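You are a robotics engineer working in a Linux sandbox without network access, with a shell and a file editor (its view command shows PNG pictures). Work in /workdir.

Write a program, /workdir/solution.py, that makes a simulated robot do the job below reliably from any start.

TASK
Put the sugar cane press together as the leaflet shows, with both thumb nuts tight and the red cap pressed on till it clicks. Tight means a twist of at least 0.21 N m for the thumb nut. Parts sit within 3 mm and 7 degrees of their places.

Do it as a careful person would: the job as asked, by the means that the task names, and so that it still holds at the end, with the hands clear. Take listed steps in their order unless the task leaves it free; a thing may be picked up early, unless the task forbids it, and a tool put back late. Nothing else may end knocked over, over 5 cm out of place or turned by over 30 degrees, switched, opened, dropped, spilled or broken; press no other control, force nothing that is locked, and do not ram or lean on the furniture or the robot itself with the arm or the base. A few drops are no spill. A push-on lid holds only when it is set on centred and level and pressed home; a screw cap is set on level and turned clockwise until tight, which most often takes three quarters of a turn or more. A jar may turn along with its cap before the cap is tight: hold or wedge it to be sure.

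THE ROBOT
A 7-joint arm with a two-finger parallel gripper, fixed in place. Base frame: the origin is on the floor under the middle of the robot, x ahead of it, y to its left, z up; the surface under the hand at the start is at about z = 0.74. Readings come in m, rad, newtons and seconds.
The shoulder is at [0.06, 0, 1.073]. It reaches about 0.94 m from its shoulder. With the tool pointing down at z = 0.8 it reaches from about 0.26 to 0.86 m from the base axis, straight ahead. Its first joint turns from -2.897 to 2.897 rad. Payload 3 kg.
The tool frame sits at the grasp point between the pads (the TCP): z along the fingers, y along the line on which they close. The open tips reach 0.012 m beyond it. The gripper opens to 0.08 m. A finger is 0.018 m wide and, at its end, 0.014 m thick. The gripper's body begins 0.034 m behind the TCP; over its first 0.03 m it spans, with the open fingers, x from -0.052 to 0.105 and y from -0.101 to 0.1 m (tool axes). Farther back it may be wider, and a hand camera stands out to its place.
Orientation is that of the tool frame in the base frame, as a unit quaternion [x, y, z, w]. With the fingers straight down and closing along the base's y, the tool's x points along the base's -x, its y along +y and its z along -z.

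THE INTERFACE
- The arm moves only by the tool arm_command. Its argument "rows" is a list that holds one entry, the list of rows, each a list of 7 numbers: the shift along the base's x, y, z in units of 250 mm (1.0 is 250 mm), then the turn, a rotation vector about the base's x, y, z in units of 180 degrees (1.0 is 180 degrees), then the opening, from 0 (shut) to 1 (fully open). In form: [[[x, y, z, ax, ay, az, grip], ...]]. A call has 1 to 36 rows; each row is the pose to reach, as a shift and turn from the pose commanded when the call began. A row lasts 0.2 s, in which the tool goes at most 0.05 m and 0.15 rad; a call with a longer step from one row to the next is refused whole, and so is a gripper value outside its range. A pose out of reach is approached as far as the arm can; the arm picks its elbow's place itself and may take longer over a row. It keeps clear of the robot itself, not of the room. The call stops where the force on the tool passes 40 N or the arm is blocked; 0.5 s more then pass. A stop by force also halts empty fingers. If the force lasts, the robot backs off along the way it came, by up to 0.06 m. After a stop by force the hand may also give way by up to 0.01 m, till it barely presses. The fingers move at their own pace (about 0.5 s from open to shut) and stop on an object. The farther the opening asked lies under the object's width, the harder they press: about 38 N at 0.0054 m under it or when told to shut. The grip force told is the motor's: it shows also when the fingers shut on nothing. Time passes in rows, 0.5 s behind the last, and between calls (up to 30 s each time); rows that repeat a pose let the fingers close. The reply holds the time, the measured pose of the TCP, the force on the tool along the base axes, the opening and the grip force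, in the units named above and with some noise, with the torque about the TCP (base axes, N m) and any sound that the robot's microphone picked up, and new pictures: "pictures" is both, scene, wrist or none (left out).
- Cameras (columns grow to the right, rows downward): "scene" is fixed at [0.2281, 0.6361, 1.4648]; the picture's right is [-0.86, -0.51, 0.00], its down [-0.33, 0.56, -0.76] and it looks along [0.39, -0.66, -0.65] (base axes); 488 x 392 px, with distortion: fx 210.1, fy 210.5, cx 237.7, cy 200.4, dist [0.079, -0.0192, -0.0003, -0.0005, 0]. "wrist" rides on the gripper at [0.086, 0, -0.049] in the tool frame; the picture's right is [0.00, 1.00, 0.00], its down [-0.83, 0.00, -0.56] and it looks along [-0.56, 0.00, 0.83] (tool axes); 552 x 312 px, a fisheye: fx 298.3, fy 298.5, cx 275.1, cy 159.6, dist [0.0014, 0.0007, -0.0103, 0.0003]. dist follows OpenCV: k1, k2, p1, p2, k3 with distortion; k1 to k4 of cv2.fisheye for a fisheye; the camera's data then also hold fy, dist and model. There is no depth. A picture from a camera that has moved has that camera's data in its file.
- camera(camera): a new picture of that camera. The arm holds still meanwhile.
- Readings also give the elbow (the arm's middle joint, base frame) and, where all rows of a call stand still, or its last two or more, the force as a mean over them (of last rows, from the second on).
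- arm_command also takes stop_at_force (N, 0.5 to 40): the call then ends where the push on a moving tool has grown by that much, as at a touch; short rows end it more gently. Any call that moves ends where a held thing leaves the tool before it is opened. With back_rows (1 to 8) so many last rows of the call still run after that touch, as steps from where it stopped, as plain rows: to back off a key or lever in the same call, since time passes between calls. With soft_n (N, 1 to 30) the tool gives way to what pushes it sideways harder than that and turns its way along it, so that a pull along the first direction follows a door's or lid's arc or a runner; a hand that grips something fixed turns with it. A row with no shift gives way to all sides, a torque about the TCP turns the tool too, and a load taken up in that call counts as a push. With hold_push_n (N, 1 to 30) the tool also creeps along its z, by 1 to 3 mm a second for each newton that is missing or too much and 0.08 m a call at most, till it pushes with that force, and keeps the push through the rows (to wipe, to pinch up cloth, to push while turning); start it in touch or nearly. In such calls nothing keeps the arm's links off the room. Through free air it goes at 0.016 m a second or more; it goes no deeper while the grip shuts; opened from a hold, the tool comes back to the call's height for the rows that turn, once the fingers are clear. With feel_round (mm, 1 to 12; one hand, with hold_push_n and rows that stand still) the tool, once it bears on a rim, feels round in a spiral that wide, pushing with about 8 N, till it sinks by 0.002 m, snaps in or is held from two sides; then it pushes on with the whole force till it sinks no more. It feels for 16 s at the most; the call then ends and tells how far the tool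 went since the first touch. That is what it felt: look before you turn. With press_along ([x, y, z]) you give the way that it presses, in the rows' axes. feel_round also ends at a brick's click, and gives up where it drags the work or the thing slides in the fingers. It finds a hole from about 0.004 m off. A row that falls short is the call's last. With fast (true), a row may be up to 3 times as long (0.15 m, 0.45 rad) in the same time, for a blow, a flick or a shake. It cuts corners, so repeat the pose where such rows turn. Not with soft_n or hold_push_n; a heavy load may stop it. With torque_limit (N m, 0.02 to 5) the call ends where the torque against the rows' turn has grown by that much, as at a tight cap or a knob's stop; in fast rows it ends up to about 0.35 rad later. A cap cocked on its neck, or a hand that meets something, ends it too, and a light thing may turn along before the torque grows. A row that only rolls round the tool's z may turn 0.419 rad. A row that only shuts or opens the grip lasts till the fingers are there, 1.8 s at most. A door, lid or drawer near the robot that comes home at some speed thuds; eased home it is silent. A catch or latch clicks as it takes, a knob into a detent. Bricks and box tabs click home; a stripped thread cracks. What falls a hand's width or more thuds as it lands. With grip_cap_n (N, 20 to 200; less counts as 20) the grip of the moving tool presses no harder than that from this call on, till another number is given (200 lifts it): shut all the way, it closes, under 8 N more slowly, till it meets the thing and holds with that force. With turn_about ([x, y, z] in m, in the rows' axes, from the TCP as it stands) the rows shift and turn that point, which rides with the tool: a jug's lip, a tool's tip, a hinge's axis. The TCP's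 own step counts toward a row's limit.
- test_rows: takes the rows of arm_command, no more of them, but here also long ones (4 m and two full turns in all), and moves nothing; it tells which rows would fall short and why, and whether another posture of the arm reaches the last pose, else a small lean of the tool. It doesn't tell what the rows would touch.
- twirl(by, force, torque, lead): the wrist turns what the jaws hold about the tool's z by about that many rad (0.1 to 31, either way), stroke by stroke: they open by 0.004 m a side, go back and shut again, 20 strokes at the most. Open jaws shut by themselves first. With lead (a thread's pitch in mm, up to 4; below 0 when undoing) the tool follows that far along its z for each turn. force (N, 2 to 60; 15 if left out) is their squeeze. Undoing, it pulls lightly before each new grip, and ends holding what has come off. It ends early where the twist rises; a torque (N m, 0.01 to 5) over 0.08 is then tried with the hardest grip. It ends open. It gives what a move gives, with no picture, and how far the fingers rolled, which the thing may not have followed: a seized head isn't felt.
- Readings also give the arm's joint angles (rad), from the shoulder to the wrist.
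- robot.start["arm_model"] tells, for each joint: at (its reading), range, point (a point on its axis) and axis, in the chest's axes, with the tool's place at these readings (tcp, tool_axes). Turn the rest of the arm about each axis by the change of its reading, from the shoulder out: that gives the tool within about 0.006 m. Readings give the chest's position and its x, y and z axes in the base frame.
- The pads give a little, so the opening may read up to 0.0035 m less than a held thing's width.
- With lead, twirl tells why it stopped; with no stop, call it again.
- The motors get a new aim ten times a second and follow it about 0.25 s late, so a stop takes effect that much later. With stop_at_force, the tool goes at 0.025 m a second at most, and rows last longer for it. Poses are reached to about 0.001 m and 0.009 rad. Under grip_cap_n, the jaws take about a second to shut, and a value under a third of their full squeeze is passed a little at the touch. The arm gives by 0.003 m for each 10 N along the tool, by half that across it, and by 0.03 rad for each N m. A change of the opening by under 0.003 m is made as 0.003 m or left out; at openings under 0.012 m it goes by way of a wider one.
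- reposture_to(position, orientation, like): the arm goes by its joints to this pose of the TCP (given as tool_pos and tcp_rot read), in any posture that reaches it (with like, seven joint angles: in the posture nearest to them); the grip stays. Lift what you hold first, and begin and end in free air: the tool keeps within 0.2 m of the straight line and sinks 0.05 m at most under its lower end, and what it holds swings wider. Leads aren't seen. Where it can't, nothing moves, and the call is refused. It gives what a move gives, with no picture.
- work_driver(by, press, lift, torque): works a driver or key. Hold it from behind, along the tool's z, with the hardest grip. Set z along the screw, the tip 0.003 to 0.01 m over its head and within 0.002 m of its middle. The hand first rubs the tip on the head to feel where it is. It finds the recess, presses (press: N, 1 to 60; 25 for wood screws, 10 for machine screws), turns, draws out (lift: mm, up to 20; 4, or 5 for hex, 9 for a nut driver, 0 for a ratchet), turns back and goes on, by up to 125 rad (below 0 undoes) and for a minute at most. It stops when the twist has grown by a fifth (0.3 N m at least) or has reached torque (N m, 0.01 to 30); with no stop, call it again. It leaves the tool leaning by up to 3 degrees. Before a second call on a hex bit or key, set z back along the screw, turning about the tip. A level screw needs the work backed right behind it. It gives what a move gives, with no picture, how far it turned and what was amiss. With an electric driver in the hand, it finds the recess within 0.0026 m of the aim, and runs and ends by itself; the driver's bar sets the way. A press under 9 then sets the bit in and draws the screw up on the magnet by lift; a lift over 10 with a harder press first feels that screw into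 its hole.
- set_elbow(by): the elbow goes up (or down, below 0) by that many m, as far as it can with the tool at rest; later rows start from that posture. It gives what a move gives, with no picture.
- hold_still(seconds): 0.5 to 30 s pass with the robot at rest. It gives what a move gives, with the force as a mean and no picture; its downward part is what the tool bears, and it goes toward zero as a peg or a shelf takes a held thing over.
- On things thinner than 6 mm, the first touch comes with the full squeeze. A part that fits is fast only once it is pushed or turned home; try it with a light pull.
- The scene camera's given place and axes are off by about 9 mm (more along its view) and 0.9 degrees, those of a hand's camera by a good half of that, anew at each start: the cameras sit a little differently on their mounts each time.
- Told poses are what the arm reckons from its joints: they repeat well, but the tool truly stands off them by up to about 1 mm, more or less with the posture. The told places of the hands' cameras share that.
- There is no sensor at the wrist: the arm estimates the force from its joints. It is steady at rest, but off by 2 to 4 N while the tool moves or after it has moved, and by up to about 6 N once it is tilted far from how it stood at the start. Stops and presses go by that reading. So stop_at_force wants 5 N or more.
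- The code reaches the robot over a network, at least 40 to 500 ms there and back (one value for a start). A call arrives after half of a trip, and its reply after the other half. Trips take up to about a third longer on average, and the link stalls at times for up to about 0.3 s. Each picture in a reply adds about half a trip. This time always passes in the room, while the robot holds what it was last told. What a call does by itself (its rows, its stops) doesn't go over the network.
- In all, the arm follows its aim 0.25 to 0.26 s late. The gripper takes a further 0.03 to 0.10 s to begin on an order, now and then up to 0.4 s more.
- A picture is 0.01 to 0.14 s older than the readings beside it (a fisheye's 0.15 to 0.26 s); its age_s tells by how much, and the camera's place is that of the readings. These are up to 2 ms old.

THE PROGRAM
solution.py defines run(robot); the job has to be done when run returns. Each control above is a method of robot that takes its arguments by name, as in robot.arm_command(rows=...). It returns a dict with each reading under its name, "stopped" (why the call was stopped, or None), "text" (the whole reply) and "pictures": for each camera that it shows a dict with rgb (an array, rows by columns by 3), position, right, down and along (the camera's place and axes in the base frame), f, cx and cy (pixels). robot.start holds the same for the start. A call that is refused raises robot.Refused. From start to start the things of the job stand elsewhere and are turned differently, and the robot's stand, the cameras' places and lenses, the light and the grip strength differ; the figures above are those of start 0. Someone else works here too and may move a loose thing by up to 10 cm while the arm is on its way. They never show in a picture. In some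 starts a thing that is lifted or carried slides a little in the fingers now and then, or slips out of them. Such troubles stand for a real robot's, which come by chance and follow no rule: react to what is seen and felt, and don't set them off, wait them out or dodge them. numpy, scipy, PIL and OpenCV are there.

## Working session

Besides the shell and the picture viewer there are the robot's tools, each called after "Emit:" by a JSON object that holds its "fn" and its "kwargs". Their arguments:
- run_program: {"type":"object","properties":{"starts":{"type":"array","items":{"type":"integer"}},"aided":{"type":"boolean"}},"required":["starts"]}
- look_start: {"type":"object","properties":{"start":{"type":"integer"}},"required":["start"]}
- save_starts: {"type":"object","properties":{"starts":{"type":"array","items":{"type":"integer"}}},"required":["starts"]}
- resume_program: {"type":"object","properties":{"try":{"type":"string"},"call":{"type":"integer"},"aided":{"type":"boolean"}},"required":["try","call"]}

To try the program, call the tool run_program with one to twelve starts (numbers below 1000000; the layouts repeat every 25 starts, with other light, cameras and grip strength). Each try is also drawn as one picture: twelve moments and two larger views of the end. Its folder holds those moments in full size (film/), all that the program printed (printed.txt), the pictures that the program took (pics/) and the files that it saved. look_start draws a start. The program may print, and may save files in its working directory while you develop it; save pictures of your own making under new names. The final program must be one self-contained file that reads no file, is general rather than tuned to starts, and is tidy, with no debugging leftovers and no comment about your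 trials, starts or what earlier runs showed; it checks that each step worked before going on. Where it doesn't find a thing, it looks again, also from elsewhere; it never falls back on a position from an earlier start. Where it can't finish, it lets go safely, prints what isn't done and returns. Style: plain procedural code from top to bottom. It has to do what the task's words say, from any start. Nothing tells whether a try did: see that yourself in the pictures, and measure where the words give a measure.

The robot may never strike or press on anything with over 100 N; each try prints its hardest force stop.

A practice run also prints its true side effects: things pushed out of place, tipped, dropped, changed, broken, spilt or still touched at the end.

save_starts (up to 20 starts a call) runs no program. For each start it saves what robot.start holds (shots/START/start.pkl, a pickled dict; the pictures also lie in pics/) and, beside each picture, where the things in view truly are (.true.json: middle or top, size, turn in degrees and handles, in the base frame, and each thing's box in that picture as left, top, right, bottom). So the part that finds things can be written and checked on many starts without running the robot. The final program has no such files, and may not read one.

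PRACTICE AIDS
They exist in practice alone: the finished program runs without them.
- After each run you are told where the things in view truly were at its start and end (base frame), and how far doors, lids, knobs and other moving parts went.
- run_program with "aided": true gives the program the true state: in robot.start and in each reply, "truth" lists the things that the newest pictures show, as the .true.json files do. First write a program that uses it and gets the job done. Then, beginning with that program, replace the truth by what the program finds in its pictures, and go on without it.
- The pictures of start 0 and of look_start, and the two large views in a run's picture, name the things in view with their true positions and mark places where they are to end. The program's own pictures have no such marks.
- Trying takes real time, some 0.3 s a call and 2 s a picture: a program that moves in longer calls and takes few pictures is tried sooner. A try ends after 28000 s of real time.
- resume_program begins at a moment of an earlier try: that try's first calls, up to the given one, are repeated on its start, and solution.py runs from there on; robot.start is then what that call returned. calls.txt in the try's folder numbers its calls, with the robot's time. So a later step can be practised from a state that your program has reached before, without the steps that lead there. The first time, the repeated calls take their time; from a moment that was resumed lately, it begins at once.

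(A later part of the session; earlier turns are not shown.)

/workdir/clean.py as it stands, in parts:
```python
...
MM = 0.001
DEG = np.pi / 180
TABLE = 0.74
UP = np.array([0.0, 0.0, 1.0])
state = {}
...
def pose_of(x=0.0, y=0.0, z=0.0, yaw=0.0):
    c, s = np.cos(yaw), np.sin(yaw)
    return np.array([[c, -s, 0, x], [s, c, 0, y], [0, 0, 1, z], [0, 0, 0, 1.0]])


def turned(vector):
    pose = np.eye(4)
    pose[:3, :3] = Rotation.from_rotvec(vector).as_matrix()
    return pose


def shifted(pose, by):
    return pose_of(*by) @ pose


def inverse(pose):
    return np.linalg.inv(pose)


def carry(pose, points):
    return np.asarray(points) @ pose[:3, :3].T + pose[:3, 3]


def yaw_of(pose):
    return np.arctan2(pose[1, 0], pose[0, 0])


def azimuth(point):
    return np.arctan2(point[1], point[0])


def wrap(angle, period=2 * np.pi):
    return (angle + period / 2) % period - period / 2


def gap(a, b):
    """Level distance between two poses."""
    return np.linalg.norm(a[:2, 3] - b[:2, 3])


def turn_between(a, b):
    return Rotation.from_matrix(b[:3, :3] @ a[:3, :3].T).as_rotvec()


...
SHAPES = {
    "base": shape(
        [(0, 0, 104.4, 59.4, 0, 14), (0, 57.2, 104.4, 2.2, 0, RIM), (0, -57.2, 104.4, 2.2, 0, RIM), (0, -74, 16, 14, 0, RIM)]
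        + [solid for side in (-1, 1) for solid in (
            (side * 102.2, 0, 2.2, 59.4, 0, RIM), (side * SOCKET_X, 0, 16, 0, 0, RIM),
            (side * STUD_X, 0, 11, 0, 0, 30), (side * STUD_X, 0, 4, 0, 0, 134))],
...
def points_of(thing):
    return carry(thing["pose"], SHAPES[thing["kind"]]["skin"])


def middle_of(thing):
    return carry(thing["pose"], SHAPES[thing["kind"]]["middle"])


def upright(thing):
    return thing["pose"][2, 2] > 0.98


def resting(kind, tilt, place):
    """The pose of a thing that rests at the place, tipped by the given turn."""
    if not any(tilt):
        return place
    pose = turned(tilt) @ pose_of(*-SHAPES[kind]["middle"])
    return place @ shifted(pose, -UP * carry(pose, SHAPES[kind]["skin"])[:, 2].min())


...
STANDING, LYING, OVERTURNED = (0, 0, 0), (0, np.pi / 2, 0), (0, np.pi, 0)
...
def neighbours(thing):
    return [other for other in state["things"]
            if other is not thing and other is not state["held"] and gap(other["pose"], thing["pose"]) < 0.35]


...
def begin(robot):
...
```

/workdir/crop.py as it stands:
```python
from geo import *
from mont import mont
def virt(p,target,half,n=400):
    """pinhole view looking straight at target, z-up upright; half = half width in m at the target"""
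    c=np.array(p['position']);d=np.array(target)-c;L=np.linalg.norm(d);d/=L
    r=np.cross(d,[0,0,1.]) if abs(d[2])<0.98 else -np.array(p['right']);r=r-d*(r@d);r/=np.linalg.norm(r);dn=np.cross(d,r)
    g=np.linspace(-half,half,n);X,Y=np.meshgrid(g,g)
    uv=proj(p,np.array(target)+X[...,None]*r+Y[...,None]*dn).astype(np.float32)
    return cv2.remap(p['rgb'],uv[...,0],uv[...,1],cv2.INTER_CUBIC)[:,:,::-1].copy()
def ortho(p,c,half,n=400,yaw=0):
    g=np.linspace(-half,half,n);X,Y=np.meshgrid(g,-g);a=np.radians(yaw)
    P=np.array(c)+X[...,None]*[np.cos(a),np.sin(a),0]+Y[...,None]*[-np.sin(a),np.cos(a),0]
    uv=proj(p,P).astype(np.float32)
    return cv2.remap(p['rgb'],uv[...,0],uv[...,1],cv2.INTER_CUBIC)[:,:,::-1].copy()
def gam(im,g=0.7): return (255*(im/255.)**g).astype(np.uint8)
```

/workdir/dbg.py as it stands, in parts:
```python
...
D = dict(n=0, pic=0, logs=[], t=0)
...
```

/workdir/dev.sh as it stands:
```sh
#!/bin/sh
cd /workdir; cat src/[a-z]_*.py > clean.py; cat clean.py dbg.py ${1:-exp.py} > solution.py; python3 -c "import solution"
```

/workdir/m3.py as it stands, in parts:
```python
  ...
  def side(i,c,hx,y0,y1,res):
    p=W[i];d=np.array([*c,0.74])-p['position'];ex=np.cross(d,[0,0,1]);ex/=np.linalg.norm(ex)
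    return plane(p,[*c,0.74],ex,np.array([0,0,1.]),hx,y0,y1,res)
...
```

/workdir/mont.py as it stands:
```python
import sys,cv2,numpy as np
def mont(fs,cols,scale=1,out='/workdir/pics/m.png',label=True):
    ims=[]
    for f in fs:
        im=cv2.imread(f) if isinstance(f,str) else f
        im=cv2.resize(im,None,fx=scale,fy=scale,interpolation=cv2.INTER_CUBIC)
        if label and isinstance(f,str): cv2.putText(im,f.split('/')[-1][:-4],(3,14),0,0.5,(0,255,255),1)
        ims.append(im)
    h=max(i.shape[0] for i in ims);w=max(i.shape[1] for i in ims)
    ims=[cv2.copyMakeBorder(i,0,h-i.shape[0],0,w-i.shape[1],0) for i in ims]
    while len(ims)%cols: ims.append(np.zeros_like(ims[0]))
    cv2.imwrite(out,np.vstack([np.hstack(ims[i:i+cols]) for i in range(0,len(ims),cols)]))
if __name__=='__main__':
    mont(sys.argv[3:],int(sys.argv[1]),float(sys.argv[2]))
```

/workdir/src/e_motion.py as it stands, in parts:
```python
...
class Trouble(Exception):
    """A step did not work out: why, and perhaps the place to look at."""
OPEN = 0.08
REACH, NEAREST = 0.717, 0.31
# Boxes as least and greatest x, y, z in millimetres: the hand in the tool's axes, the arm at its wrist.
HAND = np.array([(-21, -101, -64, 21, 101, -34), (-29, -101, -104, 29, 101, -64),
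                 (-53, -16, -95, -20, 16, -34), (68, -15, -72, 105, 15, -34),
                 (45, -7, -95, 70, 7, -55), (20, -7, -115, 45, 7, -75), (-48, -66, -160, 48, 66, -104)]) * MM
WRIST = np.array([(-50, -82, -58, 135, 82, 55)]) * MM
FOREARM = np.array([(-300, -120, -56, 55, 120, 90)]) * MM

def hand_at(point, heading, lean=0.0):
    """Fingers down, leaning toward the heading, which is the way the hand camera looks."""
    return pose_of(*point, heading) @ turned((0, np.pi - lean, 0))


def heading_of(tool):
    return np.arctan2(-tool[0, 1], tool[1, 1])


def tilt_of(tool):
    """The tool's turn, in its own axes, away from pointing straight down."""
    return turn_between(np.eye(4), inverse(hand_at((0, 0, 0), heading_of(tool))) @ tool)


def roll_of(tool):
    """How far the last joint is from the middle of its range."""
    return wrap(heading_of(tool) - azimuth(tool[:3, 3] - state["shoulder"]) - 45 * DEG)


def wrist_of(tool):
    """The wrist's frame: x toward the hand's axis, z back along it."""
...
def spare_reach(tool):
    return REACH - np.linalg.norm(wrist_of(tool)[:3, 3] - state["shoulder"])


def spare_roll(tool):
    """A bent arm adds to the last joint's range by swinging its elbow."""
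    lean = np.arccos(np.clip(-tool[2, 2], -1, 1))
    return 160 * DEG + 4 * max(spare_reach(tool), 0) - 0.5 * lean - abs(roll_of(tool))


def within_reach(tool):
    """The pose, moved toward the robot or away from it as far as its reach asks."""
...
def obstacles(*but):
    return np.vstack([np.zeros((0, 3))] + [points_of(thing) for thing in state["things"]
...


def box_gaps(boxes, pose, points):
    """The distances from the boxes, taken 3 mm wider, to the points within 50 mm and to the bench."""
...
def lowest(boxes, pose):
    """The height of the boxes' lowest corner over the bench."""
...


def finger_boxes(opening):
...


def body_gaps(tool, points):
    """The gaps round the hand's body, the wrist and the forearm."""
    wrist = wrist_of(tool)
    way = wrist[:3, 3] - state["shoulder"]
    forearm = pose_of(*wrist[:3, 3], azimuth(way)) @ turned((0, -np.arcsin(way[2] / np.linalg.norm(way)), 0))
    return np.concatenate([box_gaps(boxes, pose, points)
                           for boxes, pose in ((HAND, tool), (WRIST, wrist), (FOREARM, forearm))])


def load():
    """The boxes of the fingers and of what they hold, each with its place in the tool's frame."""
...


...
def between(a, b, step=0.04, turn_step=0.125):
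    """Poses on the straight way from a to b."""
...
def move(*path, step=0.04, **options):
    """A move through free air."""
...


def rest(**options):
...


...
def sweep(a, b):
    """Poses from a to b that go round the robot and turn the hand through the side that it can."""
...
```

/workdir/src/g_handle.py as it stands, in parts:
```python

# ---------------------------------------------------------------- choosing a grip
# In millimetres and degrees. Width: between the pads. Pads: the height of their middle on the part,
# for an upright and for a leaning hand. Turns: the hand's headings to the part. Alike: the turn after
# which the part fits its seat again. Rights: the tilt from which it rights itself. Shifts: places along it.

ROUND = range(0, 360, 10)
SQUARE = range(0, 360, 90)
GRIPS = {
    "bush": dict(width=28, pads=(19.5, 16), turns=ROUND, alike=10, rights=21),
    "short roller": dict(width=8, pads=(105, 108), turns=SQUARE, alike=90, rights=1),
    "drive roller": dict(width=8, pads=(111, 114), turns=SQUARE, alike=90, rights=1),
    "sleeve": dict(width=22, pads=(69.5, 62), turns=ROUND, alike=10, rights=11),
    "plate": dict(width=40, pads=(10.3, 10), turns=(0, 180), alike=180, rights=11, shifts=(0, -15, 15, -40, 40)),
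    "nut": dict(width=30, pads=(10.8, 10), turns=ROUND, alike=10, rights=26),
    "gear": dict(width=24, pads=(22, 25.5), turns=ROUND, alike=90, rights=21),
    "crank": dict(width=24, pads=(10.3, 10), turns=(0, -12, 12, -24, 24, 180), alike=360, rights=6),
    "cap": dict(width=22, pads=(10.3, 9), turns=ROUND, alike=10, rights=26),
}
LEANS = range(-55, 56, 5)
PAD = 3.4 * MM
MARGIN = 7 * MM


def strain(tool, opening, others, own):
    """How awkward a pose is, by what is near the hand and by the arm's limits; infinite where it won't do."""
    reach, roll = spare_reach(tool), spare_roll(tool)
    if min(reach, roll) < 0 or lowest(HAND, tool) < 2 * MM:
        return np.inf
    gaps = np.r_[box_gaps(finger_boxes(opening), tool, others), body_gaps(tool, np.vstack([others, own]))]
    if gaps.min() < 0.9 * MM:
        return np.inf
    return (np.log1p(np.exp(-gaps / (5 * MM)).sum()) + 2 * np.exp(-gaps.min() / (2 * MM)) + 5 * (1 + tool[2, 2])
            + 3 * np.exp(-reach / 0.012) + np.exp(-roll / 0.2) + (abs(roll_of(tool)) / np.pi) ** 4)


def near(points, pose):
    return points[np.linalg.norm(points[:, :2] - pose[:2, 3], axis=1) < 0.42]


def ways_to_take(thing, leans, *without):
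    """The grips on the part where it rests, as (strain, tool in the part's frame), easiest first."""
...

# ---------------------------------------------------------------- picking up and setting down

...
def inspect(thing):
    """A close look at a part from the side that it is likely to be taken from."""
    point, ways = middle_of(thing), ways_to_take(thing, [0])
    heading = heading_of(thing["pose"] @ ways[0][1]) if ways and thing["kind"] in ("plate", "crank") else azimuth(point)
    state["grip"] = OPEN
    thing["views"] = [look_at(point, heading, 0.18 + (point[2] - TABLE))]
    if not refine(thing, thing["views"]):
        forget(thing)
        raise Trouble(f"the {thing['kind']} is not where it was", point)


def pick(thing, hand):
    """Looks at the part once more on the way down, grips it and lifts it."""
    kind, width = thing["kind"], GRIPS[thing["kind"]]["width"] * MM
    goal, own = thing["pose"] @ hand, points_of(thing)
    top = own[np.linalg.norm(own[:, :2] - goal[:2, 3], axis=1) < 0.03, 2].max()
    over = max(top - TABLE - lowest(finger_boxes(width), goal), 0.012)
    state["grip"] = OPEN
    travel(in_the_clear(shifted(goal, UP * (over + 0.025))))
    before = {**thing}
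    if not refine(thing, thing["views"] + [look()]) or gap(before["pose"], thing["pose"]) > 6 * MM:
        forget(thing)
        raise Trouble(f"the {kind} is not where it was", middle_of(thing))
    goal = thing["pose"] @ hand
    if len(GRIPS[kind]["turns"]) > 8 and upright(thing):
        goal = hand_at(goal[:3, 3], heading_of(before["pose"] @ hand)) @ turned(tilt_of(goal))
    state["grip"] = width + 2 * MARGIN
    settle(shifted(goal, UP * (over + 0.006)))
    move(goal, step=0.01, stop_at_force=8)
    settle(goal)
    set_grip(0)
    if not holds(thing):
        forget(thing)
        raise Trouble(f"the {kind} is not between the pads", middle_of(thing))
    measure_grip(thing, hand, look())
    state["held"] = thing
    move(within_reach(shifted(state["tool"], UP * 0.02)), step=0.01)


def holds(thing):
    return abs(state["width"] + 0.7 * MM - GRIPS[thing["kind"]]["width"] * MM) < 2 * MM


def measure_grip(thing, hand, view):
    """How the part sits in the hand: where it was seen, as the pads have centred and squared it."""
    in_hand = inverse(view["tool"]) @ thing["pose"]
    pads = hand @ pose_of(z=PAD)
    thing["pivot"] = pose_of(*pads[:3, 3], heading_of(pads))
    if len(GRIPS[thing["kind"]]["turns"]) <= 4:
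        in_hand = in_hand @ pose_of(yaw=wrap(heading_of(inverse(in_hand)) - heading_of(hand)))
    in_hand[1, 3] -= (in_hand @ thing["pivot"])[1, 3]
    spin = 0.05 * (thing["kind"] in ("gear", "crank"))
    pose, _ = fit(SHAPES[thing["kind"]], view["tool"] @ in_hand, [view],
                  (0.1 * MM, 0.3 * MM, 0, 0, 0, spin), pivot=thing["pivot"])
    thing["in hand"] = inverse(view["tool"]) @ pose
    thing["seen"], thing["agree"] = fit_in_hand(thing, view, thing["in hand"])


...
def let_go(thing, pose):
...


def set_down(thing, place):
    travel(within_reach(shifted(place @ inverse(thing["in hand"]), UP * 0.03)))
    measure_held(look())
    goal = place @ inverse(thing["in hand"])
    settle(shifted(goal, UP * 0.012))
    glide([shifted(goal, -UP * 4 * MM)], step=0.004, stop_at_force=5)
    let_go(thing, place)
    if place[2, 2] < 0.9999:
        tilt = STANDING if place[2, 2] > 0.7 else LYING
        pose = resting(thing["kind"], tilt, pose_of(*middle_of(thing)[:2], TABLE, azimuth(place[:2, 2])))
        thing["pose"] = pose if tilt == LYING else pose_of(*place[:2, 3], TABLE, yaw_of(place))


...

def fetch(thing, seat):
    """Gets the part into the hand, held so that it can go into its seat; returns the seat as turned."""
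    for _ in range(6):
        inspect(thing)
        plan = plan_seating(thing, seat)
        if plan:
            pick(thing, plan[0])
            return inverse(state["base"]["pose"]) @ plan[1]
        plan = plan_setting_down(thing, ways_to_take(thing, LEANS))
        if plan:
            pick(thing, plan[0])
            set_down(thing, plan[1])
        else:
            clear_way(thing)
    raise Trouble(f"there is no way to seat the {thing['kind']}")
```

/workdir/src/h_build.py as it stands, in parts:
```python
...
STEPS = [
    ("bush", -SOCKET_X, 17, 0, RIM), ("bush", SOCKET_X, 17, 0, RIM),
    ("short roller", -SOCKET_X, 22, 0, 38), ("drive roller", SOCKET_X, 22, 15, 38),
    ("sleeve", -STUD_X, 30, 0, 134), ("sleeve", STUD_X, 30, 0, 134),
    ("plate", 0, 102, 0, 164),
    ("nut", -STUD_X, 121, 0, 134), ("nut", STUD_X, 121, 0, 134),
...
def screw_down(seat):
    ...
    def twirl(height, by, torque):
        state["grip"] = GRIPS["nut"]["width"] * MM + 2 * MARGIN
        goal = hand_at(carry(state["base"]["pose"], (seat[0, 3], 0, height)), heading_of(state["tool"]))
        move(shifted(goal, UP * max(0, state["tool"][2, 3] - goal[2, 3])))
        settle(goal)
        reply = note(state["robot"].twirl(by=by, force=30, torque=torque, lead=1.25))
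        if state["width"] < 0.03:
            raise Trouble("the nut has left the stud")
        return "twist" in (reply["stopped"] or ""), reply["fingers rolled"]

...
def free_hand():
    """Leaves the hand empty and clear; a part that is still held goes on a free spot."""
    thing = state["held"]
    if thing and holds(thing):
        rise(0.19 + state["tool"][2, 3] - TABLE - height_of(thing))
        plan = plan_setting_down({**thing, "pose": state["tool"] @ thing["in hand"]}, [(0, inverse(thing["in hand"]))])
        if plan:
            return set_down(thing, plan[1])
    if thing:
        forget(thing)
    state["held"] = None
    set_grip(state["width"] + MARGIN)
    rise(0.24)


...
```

```bash
cd /workdir && python3 - <<'E'
p='src/e_motion.py';s=open(p).read()
s=s.replace('''    """The gaps round the hand's body, the wrist and the forearm."""
    wrist = wrist_of(tool)
    way = wrist[:3, 3] - state["shoulder"]
    forearm = pose_of(*wrist[:3, 3], azimuth(way)) @ turned((0, -np.arcsin(way[2] / np.linalg.norm(way)), 0))
''','''    """The gaps round the hand's body, the wrist and the forearm, with the elbow swung part way down."""
    wrist = wrist_of(tool)
    way = wrist[:3, 3] - state["shoulder"]
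    span = np.linalg.norm(way)
    bend = np.arccos(min(1.0, (LOWER_ARM ** 2 + span ** 2 - UPPER_ARM ** 2) / (2 * LOWER_ARM * span)))
    forearm = pose_of(*wrist[:3, 3], azimuth(way)) @ turned((0, 0.6 * bend - np.arcsin(way[2] / span), 0))
''').replace("REACH, NEAREST = 0.717, 0.31","UPPER_ARM, LOWER_ARM = 0.3266, 0.3928\nREACH, NEAREST = 0.717, 0.31")
s=s.replace("FOREARM = np.array([(-300, -120, -56, 55, 120, 90)]) * MM","FOREARM = np.array([(-300, -120, -56, 0, 120, 90)]) * MM")
open(p,'w').write(s)

p='src/g_handle.py';s=open(p).read()
b=s.index('# ---------------------------------------------------------------- picking up')
head='''

# ---------------------------------------------------------------- choosing a grip
# In millimetres and degrees. Width: between the pads. Pads: the height of their middle on the part, for an
# upright and for a leaning hand. Turns: the hand's headings to the part. Shifts: places along the part.
# The first grip of a part is the one that it is seated with; the others serve to move it.

ROUND = range(0, 360, 10)
SQUARE = range(0, 360, 90)
ROLLER_BODY = dict(width=44, pads=(50, 50), turns=ROUND)
GRIPS = {
    "bush": [dict(width=28, pads=(19.5, 16), turns=ROUND)],
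    "short roller": [dict(width=8, pads=(105, 108), turns=SQUARE), ROLLER_BODY],
    "drive roller": [dict(width=8, pads=(111, 114), turns=SQUARE), ROLLER_BODY],
    "sleeve": [dict(width=22, pads=(69.5, 62), turns=ROUND)],
    "plate": [dict(width=40, pads=(10.3, 10), turns=(0, 180), shifts=(0, -15, 15, -40, 40))],
    "nut": [dict(width=30, pads=(10.8, 10), turns=ROUND)],
    "gear": [dict(width=24, pads=(22, 25.5), turns=ROUND), dict(width=55, pads=(7, 6), turns=range(0, 360, 30))],
    "crank": [dict(width=24, pads=(10.3, 10), turns=(0, -12, 12, -24, 24, 180)),
              dict(width=18, pads=(52, 50), turns=ROUND, shifts=(85,))],
    "cap": [dict(width=22, pads=(10.3, 9), turns=ROUND)],
}
# The turn after which a part fits its seat again, and the tilt from which it rights itself when let go.
ALIKE = {"short roller": 90, "drive roller": 90, "gear": 90, "plate": 180, "crank": 360}
RIGHTS = {"short roller": 3, "drive roller": 3, "sleeve": 6, "plate": 11, "crank": 6}
LEANS = range(-55, 56, 5)
PAD = 3.4 * MM
MARGIN = 7 * MM


def strain(tool, opening, others, own):
    """How awkward a pose is, by what is near the hand and by the arm's limits; infinite where it won't do."""
    reach, roll = spare_reach(tool), spare_roll(tool)
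    if min(reach, roll) < 0 or lowest(HAND, tool) < 2 * MM:
        return np.inf
    gaps = np.r_[box_gaps(finger_boxes(opening), tool, others), body_gaps(tool, np.vstack([others, own]))]
    if gaps.min() < 0.9 * MM:
        return np.inf
    return (np.log1p(np.exp(-gaps / (5 * MM)).sum()) + 2 * np.exp(-gaps.min() / (2 * MM))
            + 1.5 * (tool[2, 2] > -0.999) + 5 * (1 + tool[2, 2])
            + 3 * np.exp(-reach / 0.012) + np.exp(-roll / 0.2) + (abs(roll_of(tool)) / np.pi) ** 4)


def near(points, pose):
    return points[np.linalg.norm(points[:, :2] - pose[:2, 3], axis=1) < 0.35]


def ways_to_take(thing, leans=LEANS, grips=None, without=()):
    """The ways to grip the part where it rests, as (strain, tool in the part's frame, grip), easiest first."""
    pose, own, ways = thing["pose"], points_of(thing), []
    others = near(obstacles(thing, *without), pose)
    for grip in GRIPS[thing["kind"]][:grips]:
        width, shifts = grip["width"] * MM, grip.get("shifts", (0,))
        for lean, shift, turn in product(leans, shifts, grip["turns"]):
            across = pose @ pose_of(yaw=turn * DEG)
            if abs(across[2, 1]) < 0.1:
                point = carry(pose, (shift * MM, 0, grip["pads"][lean != 0 or not upright(thing)] * MM))
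                tool = hand_at(point, heading_of(across), lean * DEG) @ pose_of(z=-PAD)
                low = TABLE + lowest(finger_boxes(width), tool) - own[:, 2].min()
                tool = shifted(tool, UP * max(0, 1.3 * MM - low))
                extra = abs(shift - shifts[0]) / 8 + (grip is not GRIPS[thing["kind"]][0])
                ways.append((strain(tool, width + 2 * MARGIN, others, own) + extra, inverse(pose) @ tool, grip))
    return sorted((way for way in ways if way[0] < np.inf), key=lambda way: way[0])


def best_plan(thing, ways, places_for, will_do=lambda place: True):
    """The easiest pair of a way to grip the part and a place for it, as (hand, grip, place); or None."""
    skin, others, known, plans = SHAPES[thing["kind"]]["skin"], obstacles(thing), {}, []
    for take, hand, grip in ways:
        for extra, place in places_for(hand):
            key = (np.round(place @ hand, 4) + 0.0).tobytes()
            if key not in known:
                known[key] = strain(place @ hand, grip["width"] * MM + MARGIN, near(others, place), carry(place, skin))
            plans.append((take + extra + known[key], hand, grip, place))
    plans = sorted((plan for plan in plans if plan[0] < np.inf), key=lambda plan: plan[0])
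    return next((plan[1:] for plan in plans[:25] if will_do(plan[3])), None)


def seating_ways(thing, without=()):
    """A standing part goes in from straight above; a roller also from a leaning grip."""
    roller = "roller" in thing["kind"]
    ways = ways_to_take(thing, LEANS if roller else [0], 1, without) if roller or upright(thing) else []
    return [way for way in ways if way[1][2, 2] < -0.55]


def plan_seating(thing, seat):
    places = [(0, state["base"]["pose"] @ seat @ pose_of(yaw=spin * DEG))
              for spin in range(0, 360, ALIKE.get(thing["kind"], 10))]
    return best_plan(thing, seating_ways(thing), lambda hand: places)


def free_spots(thing, away_from):
    """A few bare places on the bench in easy reach, the roomiest and nearest to the thing first."""
    grid, bare = state["bench"]
    usable = (np.abs(np.linalg.norm(grid, axis=2) - 0.61) < 0.16) & (bare > 0.03)
    spots, points = grid[usable], obstacles(thing)[::3]
    size = np.hypot(*(points_of(thing) - middle_of(thing))[:, :2].T).max()
    room = np.array([(np.linalg.norm(points[:, :2] - spot, axis=1) - 0.4 * (points[:, 2] - TABLE)).min() for spot in spots])
    room = np.minimum(room, 2 * bare[usable]) - size
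    merit = np.minimum(room, 0.08) - 0.15 * np.linalg.norm(spots - middle_of(thing)[:2], axis=1)
    merit[room < 0.025] = -np.inf
    if away_from:
        merit[np.linalg.norm(spots - middle_of(away_from)[:2], axis=1) < 0.2] = -np.inf
    for _ in range(5):
        if merit.max() > -np.inf:
            spot = spots[merit.argmax()]
            merit[np.linalg.norm(spots - spot, axis=1) < 0.1] = -np.inf
            yield spot


def at_rest(kind, place):
    """How a part that is let go in this pose comes to rest."""
    if place[2, 2] > 0.7:
        return pose_of(*place[:2, 3], TABLE, yaw_of(place))
    return resting(kind, LYING, pose_of(*carry(place, SHAPES[kind]["middle"])[:2], TABLE, azimuth(place[:2, 2])))


def plan_setting_down(thing, ways, away_from=None):
    """Puts the part on a free spot where it can be taken again: standing, or failing that on its side."""
    kind, form = thing["kind"], SHAPES[thing["kind"]]

    def places_for(hand):
        for lean in LEANS:
            pose = hand_at((0, 0, 0), 0, lean * DEG) @ inverse(hand)
            off = abs(np.arccos(np.clip(pose[2, 2], -1, 1)) / DEG - tilt)
            if off < (11 if tilt else RIGHTS.get(kind, 21)) and (off < 3 or hand[2, 2] > -0.6):
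                pose = shifted(pose, -np.r_[carry(pose, form["middle"])[:2], carry(pose, form["skin"])[:, 2].min()])
                yield from ((off / 4, pose_of(*spot, TABLE, turn * DEG) @ pose) for turn in range(0, 360, 30))

    def will_do(place):
        placed = {"kind": kind, "pose": at_rest(kind, place)}
        if not tilt:
            return seating_ways(placed, [thing])
        return any(way[1][2, 2] < -0.55 for way in ways_to_take(placed, without=[thing]))

    for tilt in (0,) if upright(thing) else (90,) if "roller" in kind else (0, 90):
        for spot in free_spots(thing, away_from):
            plan = best_plan(thing, ways[:60], places_for, will_do)
            if plan:
                return plan
    return None


'''
s=head+s[b:]
s=s.replace('''    point, ways = middle_of(thing), ways_to_take(thing, [0])
''','''    point, ways = middle_of(thing), ways_to_take(thing, [0], 1)
''')
s=s.replace('''def pick(thing, hand):
    """Looks at the part once more on the way down, grips it and lifts it."""
    kind, width = thing["kind"], GRIPS[thing["kind"]]["width"] * MM
''','''def pick(thing, hand, grip):
    """Looks at the part once more on the way down, grips it and lifts it."""
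    kind, width, thing["grip"] = thing["kind"], grip["width"] * MM, grip
''')
s=s.replace('len(GRIPS[kind]["turns"]) > 8 and upright(thing)','grip["turns"] is ROUND and upright(thing)')
s=s.replace('GRIPS[thing["kind"]]["width"] * MM) < 2 * MM','thing["grip"]["width"] * MM) < 2 * MM')
s=s.replace('len(GRIPS[thing["kind"]]["turns"]) <= 4','len(thing["grip"]["turns"]) <= 4')
a=s.index('    let_go(thing, place)\n');b=s.index('def fetch')
s=s[:a]+'''    let_go(thing, at_rest(thing["kind"], place))


def move_aside(thing, away_from=None):
    """Takes the part to a free spot, if there is a way."""
    plan = plan_setting_down(thing, ways_to_take(thing), away_from)
    if plan:
        pick(thing, *plan[:2])
        set_down(thing, plan[2])
    return bool(plan)


def in_the_way(thing):
    """The loose parts near this one; first those without which it could be taken."""
    loose = [other for other in neighbours(thing)
             if "seat" not in other and other["kind"] in GRIPS and gap(other["pose"], thing["pose"]) < 0.2]
    return sorted(loose, key=lambda other: (not seating_ways(thing, [other]), not ways_to_take(thing, without=[other]),
                                            gap(other["pose"], thing["pose"])))


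def fetch(thing, seat):
    """Gets the part into the hand, held so that it can go into its seat; returns the seat as turned."""
    for _ in range(6):
        inspect(thing)
        plan = plan_seating(thing, seat)
        if plan:
            pick(thing, *plan[:2])
            return inverse(state["base"]["pose"]) @ plan[2]
        if not move_aside(thing) and not any(inspect(other) or move_aside(other, thing) for other in in_the_way(thing)):
            break
    raise Trouble(f"there is no way to take the {thing['kind']}")
'''
open(p,'w').write(s)
p='src/h_build.py';s=open(p).read()
s=s.replace('GRIPS["nut"]["width"]','GRIPS["nut"][0]["width"]').replace('''[(0, inverse(thing["in hand"]))])
        if plan:
            return set_down(thing, plan[1])''','''[(0, inverse(thing["in hand"]), thing["grip"])])
        if plan:
            return set_down(thing, plan[2])''')
open(p,'w').write(s)
E
./dev.sh
cat > t5.py <<'E'
# offline planner check with true poses
from off import *
S=pickle.load(open('scenes.pkl','rb'))
def one(st):
    T=S[st][:-1];state.update(things=T,base=T[0],bench=S[st][-1]);b=T[0]['pose'];out=[];t0=time.time()
    ln=lambda P:round(tilt_of(P)[1]/DEG)
    def aside(o,away=None):
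        W=ways_to_take(o);plan=plan_setting_down(o,W,away)
        if plan: out.append(f"{'['+away['kind']+'] ' if away else ''}{o['kind']} r{np.hypot(*o['pose'][:2,3]):.2f} move w{plan[1]['width']} {ln(o['pose']@plan[0])}>{ln(plan[2]@plan[0])} s{W[0][0]:.1f}");o['pose']=at_rest(o['kind'],plan[2])
        return plan
    for kind,x,z,turn,entry in STEPS:
        thing=min([t for t in T if t['kind']==kind and 'seat' not in t],key=lambda t:np.hypot(*t['pose'][:2,3]));seat=pose_of(x*MM,0,z*MM,turn*DEG)
        for _ in range(5):
            plan=plan_seating(thing,seat)
            if plan:
                s0=seating_ways(thing)[0][0]
                if ln(plan[2]@plan[0]) or s0>5.5: out.append(f"{kind} direct {ln(thing['pose']@plan[0])}>{ln(plan[2]@plan[0])} s{s0:.1f}")
                break
            if not aside(thing) and not any(aside(o,thing) for o in in_the_way(thing)): out.append(f"{kind} FAIL {thing['pose'][:2,3]} ways {len(ways_to_take(thing))}");break
        if kind=='nut': seat[2,3]=.114
        thing['seat']=seat;thing['pose']=b@seat
    return f"L{st%25} {time.time()-t0:.0f}s "+"; ".join(out)
if __name__=='__main__':
    from multiprocessing import Pool
    cv2.setNumThreads(1)
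    for r in Pool(2).imap(one,[int(a) for a in sys.argv[1:]] or list(S)): print(r)
E
export OMP_NUM_THREADS=1; time python3 t5.py
```

```text
L0 21s short roller r0.81 move w44 -10>-10 s5.7; short roller direct 40>-50 s2.6; crank r0.81 move w18 0>0 s1.9
L1 25s [bush] drive roller r0.78 move w8 0>0 s3.2; bush r0.85 move w28 -10>-10 s3.1
L4 12s [nut] crank r0.82 move w18 0>0 s1.4; nut FAIL [ 0.91 -0.22] ways 0
L5 23s bush r0.54 move w28 -15>-15 s4.1; sleeve r0.95 move w22 -40>-40 s4.8; gear r0.88 move w24 -25>-25 s2.8; crank r0.77 move w18 0>0 s1.4
L8 14s bush r0.86 move w28 10>10 s4.2; drive roller direct -10>-10 s4.1; sleeve r0.95 move w22 -45>-45 s6.1; crank r0.86 move w18 -10>-10 s3.3
L10 8s crank r0.87 move w24 -25>-25 s4.8
L12 18s [bush] sleeve r0.90 move w22 -25>-25 s2.8; bush FAIL [0.85 0.37] ways 0; nut r0.77 move w30 15>15 s4.8
L14 19s [bush] sleeve r0.89 move w22 -20>-20 s3.4; bush FAIL [0.84 0.4 ] ways 0; nut r0.74 move w30 -10>-10 s3.8; crank r0.87 move w24 -20>-20 s3.9
L16 13s short roller direct -40>-40 s3.7; cap r0.73 move w22 -20>-20 s4.4
L21 7s short roller direct -40>-40 s3.9; drive roller direct -25>-25 s4.2
L22 11s nut r0.85 move w30 -15>-15 s3.5; nut r0.92 move w30 35>35 s5.6
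L24 9s drive roller direct 35>-55 s6.8; cap r0.91 move w22 -25>-25 s9.7
real	1m31.109s
user	2m54.314s
sys	0m4.130s
```

```bash
cd /workdir && cat > t10.py <<'E'
from off import *
S=pickle.load(open('scenes.pkl','rb'))
def why(tool,opening,others,own):
    w=wrist_of(tool);A=np.vstack([others,own])
    return np.round([spare_reach(tool)*1e3,spare_roll(tool)/DEG]+[box_gaps(b,p,q).min()*1e3 for b,p,q in((finger_boxes(opening),tool,others),(HAND[:2],tool,A),(HAND[2:3],tool,A),(HAND[3:6],tool,A),(HAND[6:],tool,A),(WRIST,w,A))]+[body_gaps(tool,A).min()*1e3]).astype(int)
for st,kind in((29,'nut'),(37,'bush'),(39,'bush')):
    T=S[st][:-1];thing=max([t for t in T if t['kind']==kind],key=lambda t:np.hypot(*t['pose'][:2,3]));state['things']=[t for t in T if t['kind'] in('leaflet','holder','base')];g=GRIPS[kind][0];P=thing['pose'];R=[]
    print(st,kind,P[:2,3],azimuth(P[:2,3])/DEG)
    for lean,h in product(LEANS,range(0,360,10)):
        tool=hand_at(carry(P,(0,0,g['pads'][1]*MM)),h*DEG,lean*DEG)@pose_of(z=-PAD);tool=shifted(tool,UP*max(0,1.3*MM-lowest(finger_boxes(.03),tool)))
        y=why(tool,g['width']*MM+2*MARGIN,obstacles(),points_of(thing))
        if y[0]>-8 and y[1]>-30: R.append(((y[2:8]<1).sum(),-min(y[0],y[1]),lean,h,y))
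    for r in sorted(R,key=lambda r:(r[0],r[1]))[:9]: print(r[2:])
E
python3 t10.py; python3 - <<'E'
import cv2,glob
from mont import mont
from crop import gam
ims=[]
for s in (4,12,14):
    a=cv2.imread(f'/workdir/shots/{s}/pics/000_scene.png');ims.append(cv2.resize(gam(a[110:280,90:350]),None,fx=1.7,fy=1.7,interpolation=cv2.INTER_CUBIC))
for s,k in ((29,2),(29,3),(37,8)):
    ims.append(cv2.resize(gam(cv2.imread(sorted(glob.glob(f'/workdir/runs/008_start{s}/pics/*wrist.png'))[k])),(442,289)))
mont(ims,3,1)
E
```

```text
29 nut [ 0.91 -0.22] -13.500506338058436
(-35, 180, array([ 4, -6,  1,  1, 14, 69, 59, 48,  1]))
(-40, 180, array([ 9, -7,  1,  1,  9, 70, 65, 29,  1]))
(-45, 180, array([12, -9,  1,  1,  3, 70, 56,  9,  1]))
(-30, 190, array([ -7, -14,   1,   3,  19,  68,  63,  65,   3]))
(-35, 190, array([  0, -17,   1,   6,  14,  69,  72,  47,   6]))
(-40, 190, array([  5, -18,   1,  10,   9,  70,  65,  28,   9]))
(-45, 190, array([  8, -20,   1,  14,   3,  70,  56,   9,   3]))
(-35, 200, array([ -7, -27,   1,  22,  14,  55,  74,  49,  14]))
(-40, 200, array([ -2, -29,   1,  24,   9,  59,  65,  32,   9]))
37 bush [0.85 0.37] 23.65049151652572
(45, 20, array([ 11,  90,   3,   9,  33, -32,  30,  14, -32]))
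(-45, 190, array([10, 20,  3, 15,  0, 47, 30, 11,  0]))
(-45, 200, array([11, 10,  3,  9,  0, 51, 30, 14,  0]))
(45, 10, array([ 10,  80,   3,  15,  33, -32,  30,  11, -32]))
(-40, 200, array([ 9, 12,  3,  6,  0, 48, 39, 26,  0]))
(40, 20, array([  9,  92,   3,   6,  35, -23,  39,  26, -23]))
(-45, 180, array([ 7, 29,  3, 14,  0, 42, 30, 12,  0]))
(-40, 190, array([ 7, 22,  3, 19,  0, 42, 39, 31,  0]))
(40, 10, array([  7,  81,   3,  19,  35, -23,  39,  31, -23]))
39 bush [0.84 0.4 ] 25.55034452217649
(-45, 180, array([ 3, 30,  3,  6,  5, 65, 30, 12,  5]))
(-40, 180, array([-1, 32,  3, 10, 11, 66, 39, 31, 10]))
(-35, 190, array([-1, 25,  4, 19,  1, 65, 49, 49,  1]))
(-35, 180, array([-6, 35,  4, 14, 14, 65, 49, 49, 14]))
(-45, 200, array([ 9, 12,  3, 14,  0, 66, 30, 16,  0]))
(45, 20, array([  9,  87,   3,  14,  33, -32,  30,  16, -32]))
(45, 30, array([  9,  97,   3,  15,  33, -32,  30,   6, -32]))
(45, 40, array([  8, 107,   3,  15,  33, -32,  30,   1, -32]))
(-45, 190, array([ 7, 21,  3, 11,  0, 66, 30, 10,  0]))
```

View /workdir/pics/m.png

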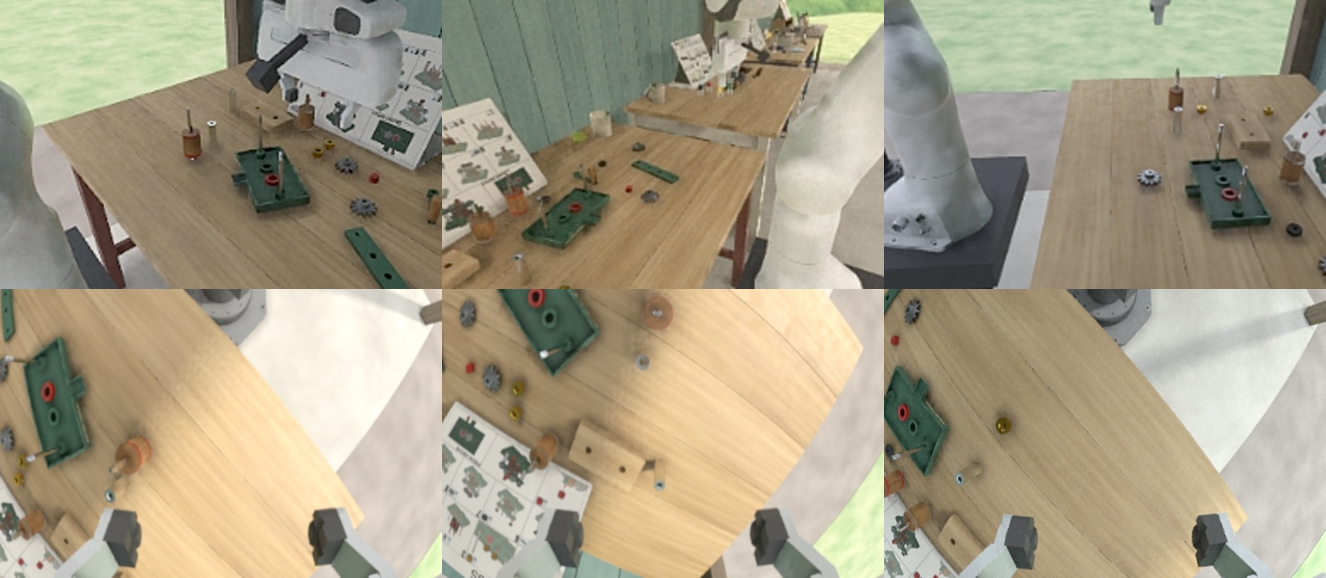

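```bash
cd /workdir && cat > exp5.py <<'E'
def experiment(robot):
    begin(robot);first=True
    for P in ((0.91,-0.22,0.757),(0.85,0.0,0.757),(0.6,0.0,0.757)):
      az=azimuth(np.array(P)-state["shoulder"])/DEG
      for lean in (0,-20,-35,-45,40):
        out=[]
        for rel in ((170,185,195,205,215,225,240,-100,-110,-120,-130,-145) if lean<=0 else (0,20,-20,60,-60,-100,-120,150,200)):
            goal=hand_at(P,(az+rel)*DEG,lean*DEG)
            if spare_reach(goal)<-0.004: continue
            up=within_reach(shifted(goal,UP*.1));path=sweep(state["tool"],hand_at(within_reach(hand_at(up[:3,3],0))[:3,3],(az+(150 if rel>150 else -70 if rel<-70 else rel))*DEG))[::-1][::2][::-1]
            path+=between(path[-1],up,.08,.25)+between(up,goal,.03);now=state["tool"]
            rows=[[*(p[:3,3]-now[:3,3])/0.25,*turn_between(now,p)/np.pi,1.0] for p in path]
            try: r=robot.test_rows(rows=[np.array(rows).tolist()])
            except robot.Refused as e: print(str(e)[:200]);continue
            if first: print(r);first=False
            D.setdefault("txt",set()).add(r["text"][-260:])
            w=wrist_of(goal);f=goal[:3,3]-.207*goal[:3,2]-state["shoulder"];f-=goal[:3,2]*(f@goal[:3,2]);ex=np.arctan2(-goal[:3,0]@np.cross(f,goal[:3,2]),-goal[:3,0]@f)
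            out.append(f"{rel}:{'ok' if 'short' not in r['text'] else 'NO' if f'row {len(rows)}' in r['text'] or f' {len(rows)}' in r['text'] else 'mid'}({spare_reach(goal)*1e3:.0f},{spare_roll(goal)/DEG:.0f},{166-abs(wrap(ex-45*DEG))/DEG:.0f})")
        print(P[0],lean,*out)
    for t in list(D["txt"])[:6]: print(t)
E
./dev.sh exp5.py
```

```text
(no output)
```

Emit:
{"fn": "run_program", "kwargs": {"starts": [4]}}

```text
start 4: the program ran to its end; ended at 17 s after 122 calls; force stops 0; side effects: none; picture: runs/022_start4/film.png
truly, at the start (base frame, m): cane press base middle [0.549, 0.076, 0.807], turned -115.0 degrees; brass bush middle [0.721, 0.065, 0.75], turned 95.0 degrees; short roller middle [0.787, 0.171, 0.798], turned -121.0 degrees; spacer sleeve middle [0.548, 0.28, 0.776], turned -155.0 degrees; gear wheel middle [0.646, -0.133, 0.752], turned -169.0 degrees; brass bush middle [0.773, 0.072, 0.75], turned 104.0 degrees; drive roller middle [0.478, 0.268, 0.811], turned 56.0 degrees; spacer sleeve middle [0.711, 0.404, 0.776], turned 24.0 degrees; gear wheel middle [0.739, -0.013, 0.752], turned 159.0 degrees; top plate middle [0.538, -0.251, 0.746], turned 67.0 degrees; crank middle [0.758, -0.223, 0.771], turned -152.0 degrees; thumb nut middle [0.733, -0.401, 0.747], turned 158.0 degrees; thumb nut middle [0.908, -0.218, 0.747], turned -74.0 degrees; spindle cap middle [0.748, -0.087, 0.748], turned 33.0 degrees
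truly, at the end (base frame, m): cane press base middle [0.549, 0.076, 0.807], turned -115.0 degrees; brass bush middle [0.721, 0.065, 0.75], turned 95.0 degrees; short roller middle [0.787, 0.171, 0.798], turned -121.0 degrees; spacer sleeve middle [0.548, 0.28, 0.776], turned -155.0 degrees; gear wheel middle [0.646, -0.133, 0.752], turned -169.0 degrees; brass bush middle [0.773, 0.072, 0.75], turned 104.0 degrees; drive roller middle [0.478, 0.268, 0.811], turned 56.0 degrees; spacer sleeve middle [0.711, 0.404, 0.776], turned 24.0 degrees; gear wheel middle [0.739, -0.013, 0.752], turned 159.0 degrees; top plate middle [0.538, -0.251, 0.746], turned 67.0 degrees; crank middle [0.758, -0.223, 0.771], turned -152.0 degrees; thumb nut middle [0.733, -0.401, 0.747], turned 158.0 degrees; thumb nut middle [0.908, -0.218, 0.747], turned -74.0 degrees; spindle cap middle [0.748, -0.087, 0.748], turned 33.0 degrees
nt 7 at its end (1 is at the shoulder); short by 0.001 m and 0.593 rad; another posture of the arm reaches the last pose)
would fall short: row 15, 16, 17, 18, 19 (row 15: joint 7 at its end (1 is at the shoulder); short by 0.0 m and 0.087 rad; another posture of the arm reaches the last pose)
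would fall short: row 14, 15, 16, 17, 18, 19, 20 (row 14: joint 7 at its end (1 is at the shoulder); short by 0.0 m and 0.576 rad; another posture of the arm reaches the last pose)
would fall short: row 14, 15, 16, 17, 18 (row 14: joint 7 at its end (1 is at the shoulder); short by 0.001 m and 0.175 rad; another posture of the arm reaches the last pose)
would fall short: row 14, 15 (row 14: joint 7 at its end (1 is at the shoulder); short by 0.0 m and 0.297 rad; another posture of the arm reaches the last pose)
would fall short: row 14, 15, 16, 17, 18 (row 14: joint 7 at its end (1 is at the shoulder); short by 0.001 m and 0.646 rad; another posture of the arm reaches the last pose)
END 0 cpu 2
```

```bash
cd /workdir && grep -v '^$' runs/022_start4/printed.txt | cut -c1-700
```

```text
0.91 0
0.91 -20
{'stopped': None, 'text': 'every row is in reach', 'every row is in reach': '', 'pictures': {}}
0.91 -35 170:ok(1,18,47) 185:ok(2,3,23) 195:mid(0,-7,7)
0.91 -45 170:ok(8,14,52) 185:ok(9,-1,20) 195:mid(7,-11,-0) 205:mid(4,-22,-11) 215:NO(-2,-33,1) -145:ok(-2,-33,1)
0.91 40 0:ok(7,97,121) 20:ok(3,116,156) -20:ok(3,76,86)
0.85 0 170:ok(7,37,41) 185:NO(7,22,26) 195:NO(7,12,16) 205:NO(7,2,6) 215:NO(7,-8,-4) 225:mid(7,-18,-14) 240:mid(7,-3,1) -100:ok(7,17,21) -110:ok(7,7,11) -120:ok(7,-3,1) -130:ok(7,-13,-9) -145:NO(7,-8,-4)
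0.85 -20 170:ok(62,39,43) 185:NO(63,24,25) 195:NO(61,14,12) 205:mid(58,3,0) 215:mid(53,-8,-11) 225:mid(46,-19,-6) 240:mid(34,-7,10) -100:ok(13,8,29) -110:ok(24,0,20) -120:ok(34,-7,10) -130:ok(42,-15,-0) -145:ok(53,-8,-11)
0.85 -35 170:ok(86,37,48) 185:NO(86,22,23) 195:mid(84,12,6) 205:mid(80,1,-8) 215:mid(74,-11,-7) 225:mid(65,-23,5) 240:mid(45,-12,19) -100:ok(11,0,36) -110:ok(29,-6,28) -120:ok(45,-12,19) -130:ok(59,-19,10) -145:ok(74,-11,-7)
0.85 -45 170:ok(91,33,54) 185:ok(91,18,19) 195:ok(90,8,-2) 205:mid(87,-2,-9) 215:mid(81,-14,4) 225:mid(71,-26,14) 240:mid(48,-16,26) -100:ok(7,-6,40) -110:ok(29,-11,34) -120:ok(48,-16,26) -130:ok(64,-23,18) -145:ok(81,-14,4)
0.85 40 0:ok(90,116,121) 20:ok(87,135,157) -20:ok(87,95,85) 60:ok(47,136,129) -60:ok(47,46,39)
0.6 0 170:ok(252,93,41) 185:NO(252,78,26) 195:mid(252,68,16) 205:mid(252,58,6) 215:mid(252,48,-4) 225:mid(252,38,-14) 240:mid(252,53,1) -100:ok(252,73,21) -110:ok(252,63,11) -120:ok(252,53,1) -130:ok(252,43,-9) -145:ok(252,48,-4)
0.6 -20 170:ok(301,94,44) 185:ok(302,79,24) 195:ok(300,69,11) 205:mid(297,58,-2) 215:ok(293,47,-14) 225:ok(287,36,-2) 240:ok(276,48,14) -100:ok(256,64,33) -110:ok(266,56,24) -120:ok(276,48,14) -130:ok(284,40,3) -145:ok(293,47,-14)
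0.6 -35 170:ok(316,90,51) 185:ok(316,75,21) 195:ok(315,65,1) 205:ok(313,54,-13) 215:ok(308,43,1) 225:ok(300,31,12) 240:ok(282,42,26) -100:ok(250,55,42) -110:ok(267,49,34) -120:ok(282,42,26) -130:ok(294,35,17) -145:ok(308,43,1)
0.6 -45 170:ok(313,84,63) 185:ok(313,69,14) 195:ok(314,59,-13) 205:ok(313,49,3) 215:ok(310,38,15) 225:ok(301,27,24) 240:ok(280,37,35) -100:ok(241,48,47) -110:ok(262,43,41) -120:ok(280,37,35) -130:ok(295,30,28) -145:ok(310,38,15)
0.6 40 0:ok(316,167,121) 20:ok(315,187,166) -20:ok(315,147,76) 60:ok(282,190,121) -60:ok(282,100,31) -100:ok(204,42,4) -120:ok(165,13,-10) 150:ok(120,62,57) 200:NO(111,10,14)
would fall short: row 14, 15, 16, 17 (row 14: joint 7 at its end (1 is at the shoulder); short by 0.001 m and 0.593 rad; another posture of the arm reaches the last pose)
would fall short: row 15, 16, 17, 18, 19 (row 15: joint 7 at its end (1 is at the shoulder); short by 0.0 m and 0.087 rad; another posture of the arm reaches the last pose)
would fall short: row 14, 15, 16, 17, 18, 19, 20 (row 14: joint 7 at its end (1 is at the shoulder); short by 0.0 m and 0.576 rad; another posture of the arm reaches the last pose)
would fall short: row 14, 15, 16, 17, 18 (row 14: joint 7 at its end (1 is at the shoulder); short by 0.001 m and 0.175 rad; another posture of the arm reaches the last pose)
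would fall short: row 14, 15 (row 14: joint 7 at its end (1 is at the shoulder); short by 0.0 m and 0.297 rad; another posture of the arm reaches the last pose)
would fall short: row 14, 15, 16, 17, 18 (row 14: joint 7 at its end (1 is at the shoulder); short by 0.001 m and 0.646 rad; another posture of the arm reaches the last pose)
END 0 cpu 2
```

```bash
cd /workdir && python3 - <<'E'
import pickle,numpy as np
np.set_printoptions(suppress=True,precision=3)
for s in (0,4,6,12):
    d=pickle.load(open(f'shots/{s}/start.pkl','rb'));print(s,d['tool_pos'],d['tcp_rot'],d['joint angles'],d['elbow'],d['chest position'],d.get("joints allow a turn about the tool's z of"))
m=d['arm_model'];print({k:np.array(v).tolist() for k,v in m.items()})
E
grep -l "joints allow" -r runs/*/printed.txt | head -3; grep -n "spare_roll" -A6 src_v1/*.py | head -30; grep -n "set_elbow\|elbow" exp*.py | head
```

```text
0 [0.398, -0.2626, 1.0965] [0.0, 1.0, 0.001, -0.001] [-0.119, -0.436, -0.49, 2.398, -0.22, 1.143, -0.476] [-0.0118, -0.0311, 1.3901] [-0.0001, -0.0002, 1.073] None
4 [0.4258, -0.1678, 1.0754] [-0.002, 1.0, 0.0, 0.0] [-0.318, -0.45, -0.105, 2.517, -0.052, 1.072, -0.391] [-0.0029, 0.0121, 1.3928] [0.0001, -0.0001, 1.073] None
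6 [0.5072, 0.0726, 1.0935] [0.001, 1.0, 0.0, 0.0] [0.152, -0.302, 0.009, 2.339, 0.003, 1.105, 0.159] [0.0451, -0.002, 1.3989] [0.0002, -0.0001, 1.0729] None
12 [0.3324, -0.3535, 1.0815] [0.0, 1.0, 0.0, 0.0] [0.016, -0.483, -0.845, 2.363, -0.393, 1.143, -0.599] [-0.0378, -0.0629, 1.378] [0.0, 0.0002, 1.073] None
{'at': [0.01571, -0.48398, -0.84422, 2.36387, -0.392, 1.14389, -0.59882], 'range': [[-2.86234, 2.86234], [-1.72788, 1.72788], [-2.86234, 2.86234], [0.10472, 3.03687], [-2.86234, 2.86234], [-0.57596, 3.12414], [-3.64774, 2.07694]], 'point': [[0.06, 0.0, 0.0], [0.06, 0.0, 0.0], [-0.087, -0.0023, 0.2797], [-0.0375, -0.0632, 0.3052], [0.2596, -0.3039, 0.2157], [0.2596, -0.3039, 0.2157], [0.3324, -0.3535, 0.1087]], 'axis': [[0.0, 0.0, 1.0], [-0.0157, 0.9999, 0.0], [-0.4652, -0.0073, 0.8852], [0.6511, 0.6746, 0.3478], [0.7522, -0.5127, -0.4139], [0.5632, 0.8263, 0.0001], [0.0003, -0.0001, -1.0]], 'slides': [False, False, False, False, False, False, False], 'tcp': [0.3324, -0.3535, 0.0087], 'tool_axes': [[-1.0, -0.0006, -0.0003], [-0.0006, 1.0, -0.0001], [0.0003, -0.0001, -1.0]]}
runs/004_start0/printed.txt
src_v1/e_motion.py:48:def spare_roll(tool):
src_v1/e_motion.py-49-    """A bent arm adds to the last joint's range by swinging its elbow."""
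src_v1/e_motion.py-50-    lean = np.arccos(np.clip(-tool[2, 2], -1, 1))
src_v1/e_motion.py-51-    return 160 * DEG + 4 * max(spare_reach(tool), 0) - 0.5 * lean - abs(roll_of(tool))
src_v1/e_motion.py-52-
src_v1/e_motion.py-53-
src_v1/e_motion.py-54-def within_reach(tool):
--
src_v1/f_handle.py:27:    reach, roll = spare_reach(tool), spare_roll(tool)
src_v1/f_handle.py-28-    if min(reach, roll) < 0:
src_v1/f_handle.py-29-        return np.inf
src_v1/f_handle.py-30-    gaps = np.r_[box_gaps(finger_boxes(opening), tool, others), body_gaps(tool, np.vstack([others, own]))]
src_v1/f_handle.py-31-    if gaps.min() < 0.9 * MM:
src_v1/f_handle.py-32-        return np.inf
src_v1/f_handle.py-33-    return (np.log1p(np.exp(-gaps / (5 * MM)).sum()) + 2 * np.exp(-gaps.min() / (2 * MM))
exp3.py:13:BASEKEYS = ('stopped','text','t','tool_pos','tcp_rot','contact_force','torque','gripper_width','grasp_force','joint angles','elbow','chest position','chest axes','pictures','truth',"joints allow a turn about the tool's z of")
exp4.py:13:BASEKEYS = ('stopped','text','t','tool_pos','tcp_rot','contact_force','torque','gripper_width','grasp_force','joint angles','elbow','chest position','chest axes','pictures','truth',"joints allow a turn about the tool's z of")
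```

```bash
cd /workdir && python3 - <<'E'
s=open('exp5.py').read()
s=s.replace("first=True","first=False;move(*sweep(state['tool'],hand_at((0.6,-0.1,1.08),140*DEG)))")
s=s.replace("(0,-20,-35,-45,40)","(0,-20,-35,-45,-55)").replace("((170,185,195,205,215,225,240,-100,-110,-120,-130,-145) if lean<=0 else (0,20,-20,60,-60,-100,-120,150,200))","(185,195,205,215,225)")
s=s.replace("    for t in list(D[\"txt\"])[:6]: print(t)\n","")
open('exp5.py','w').write(s)
E
./dev.sh exp5.py
```

```text
(no output)
```

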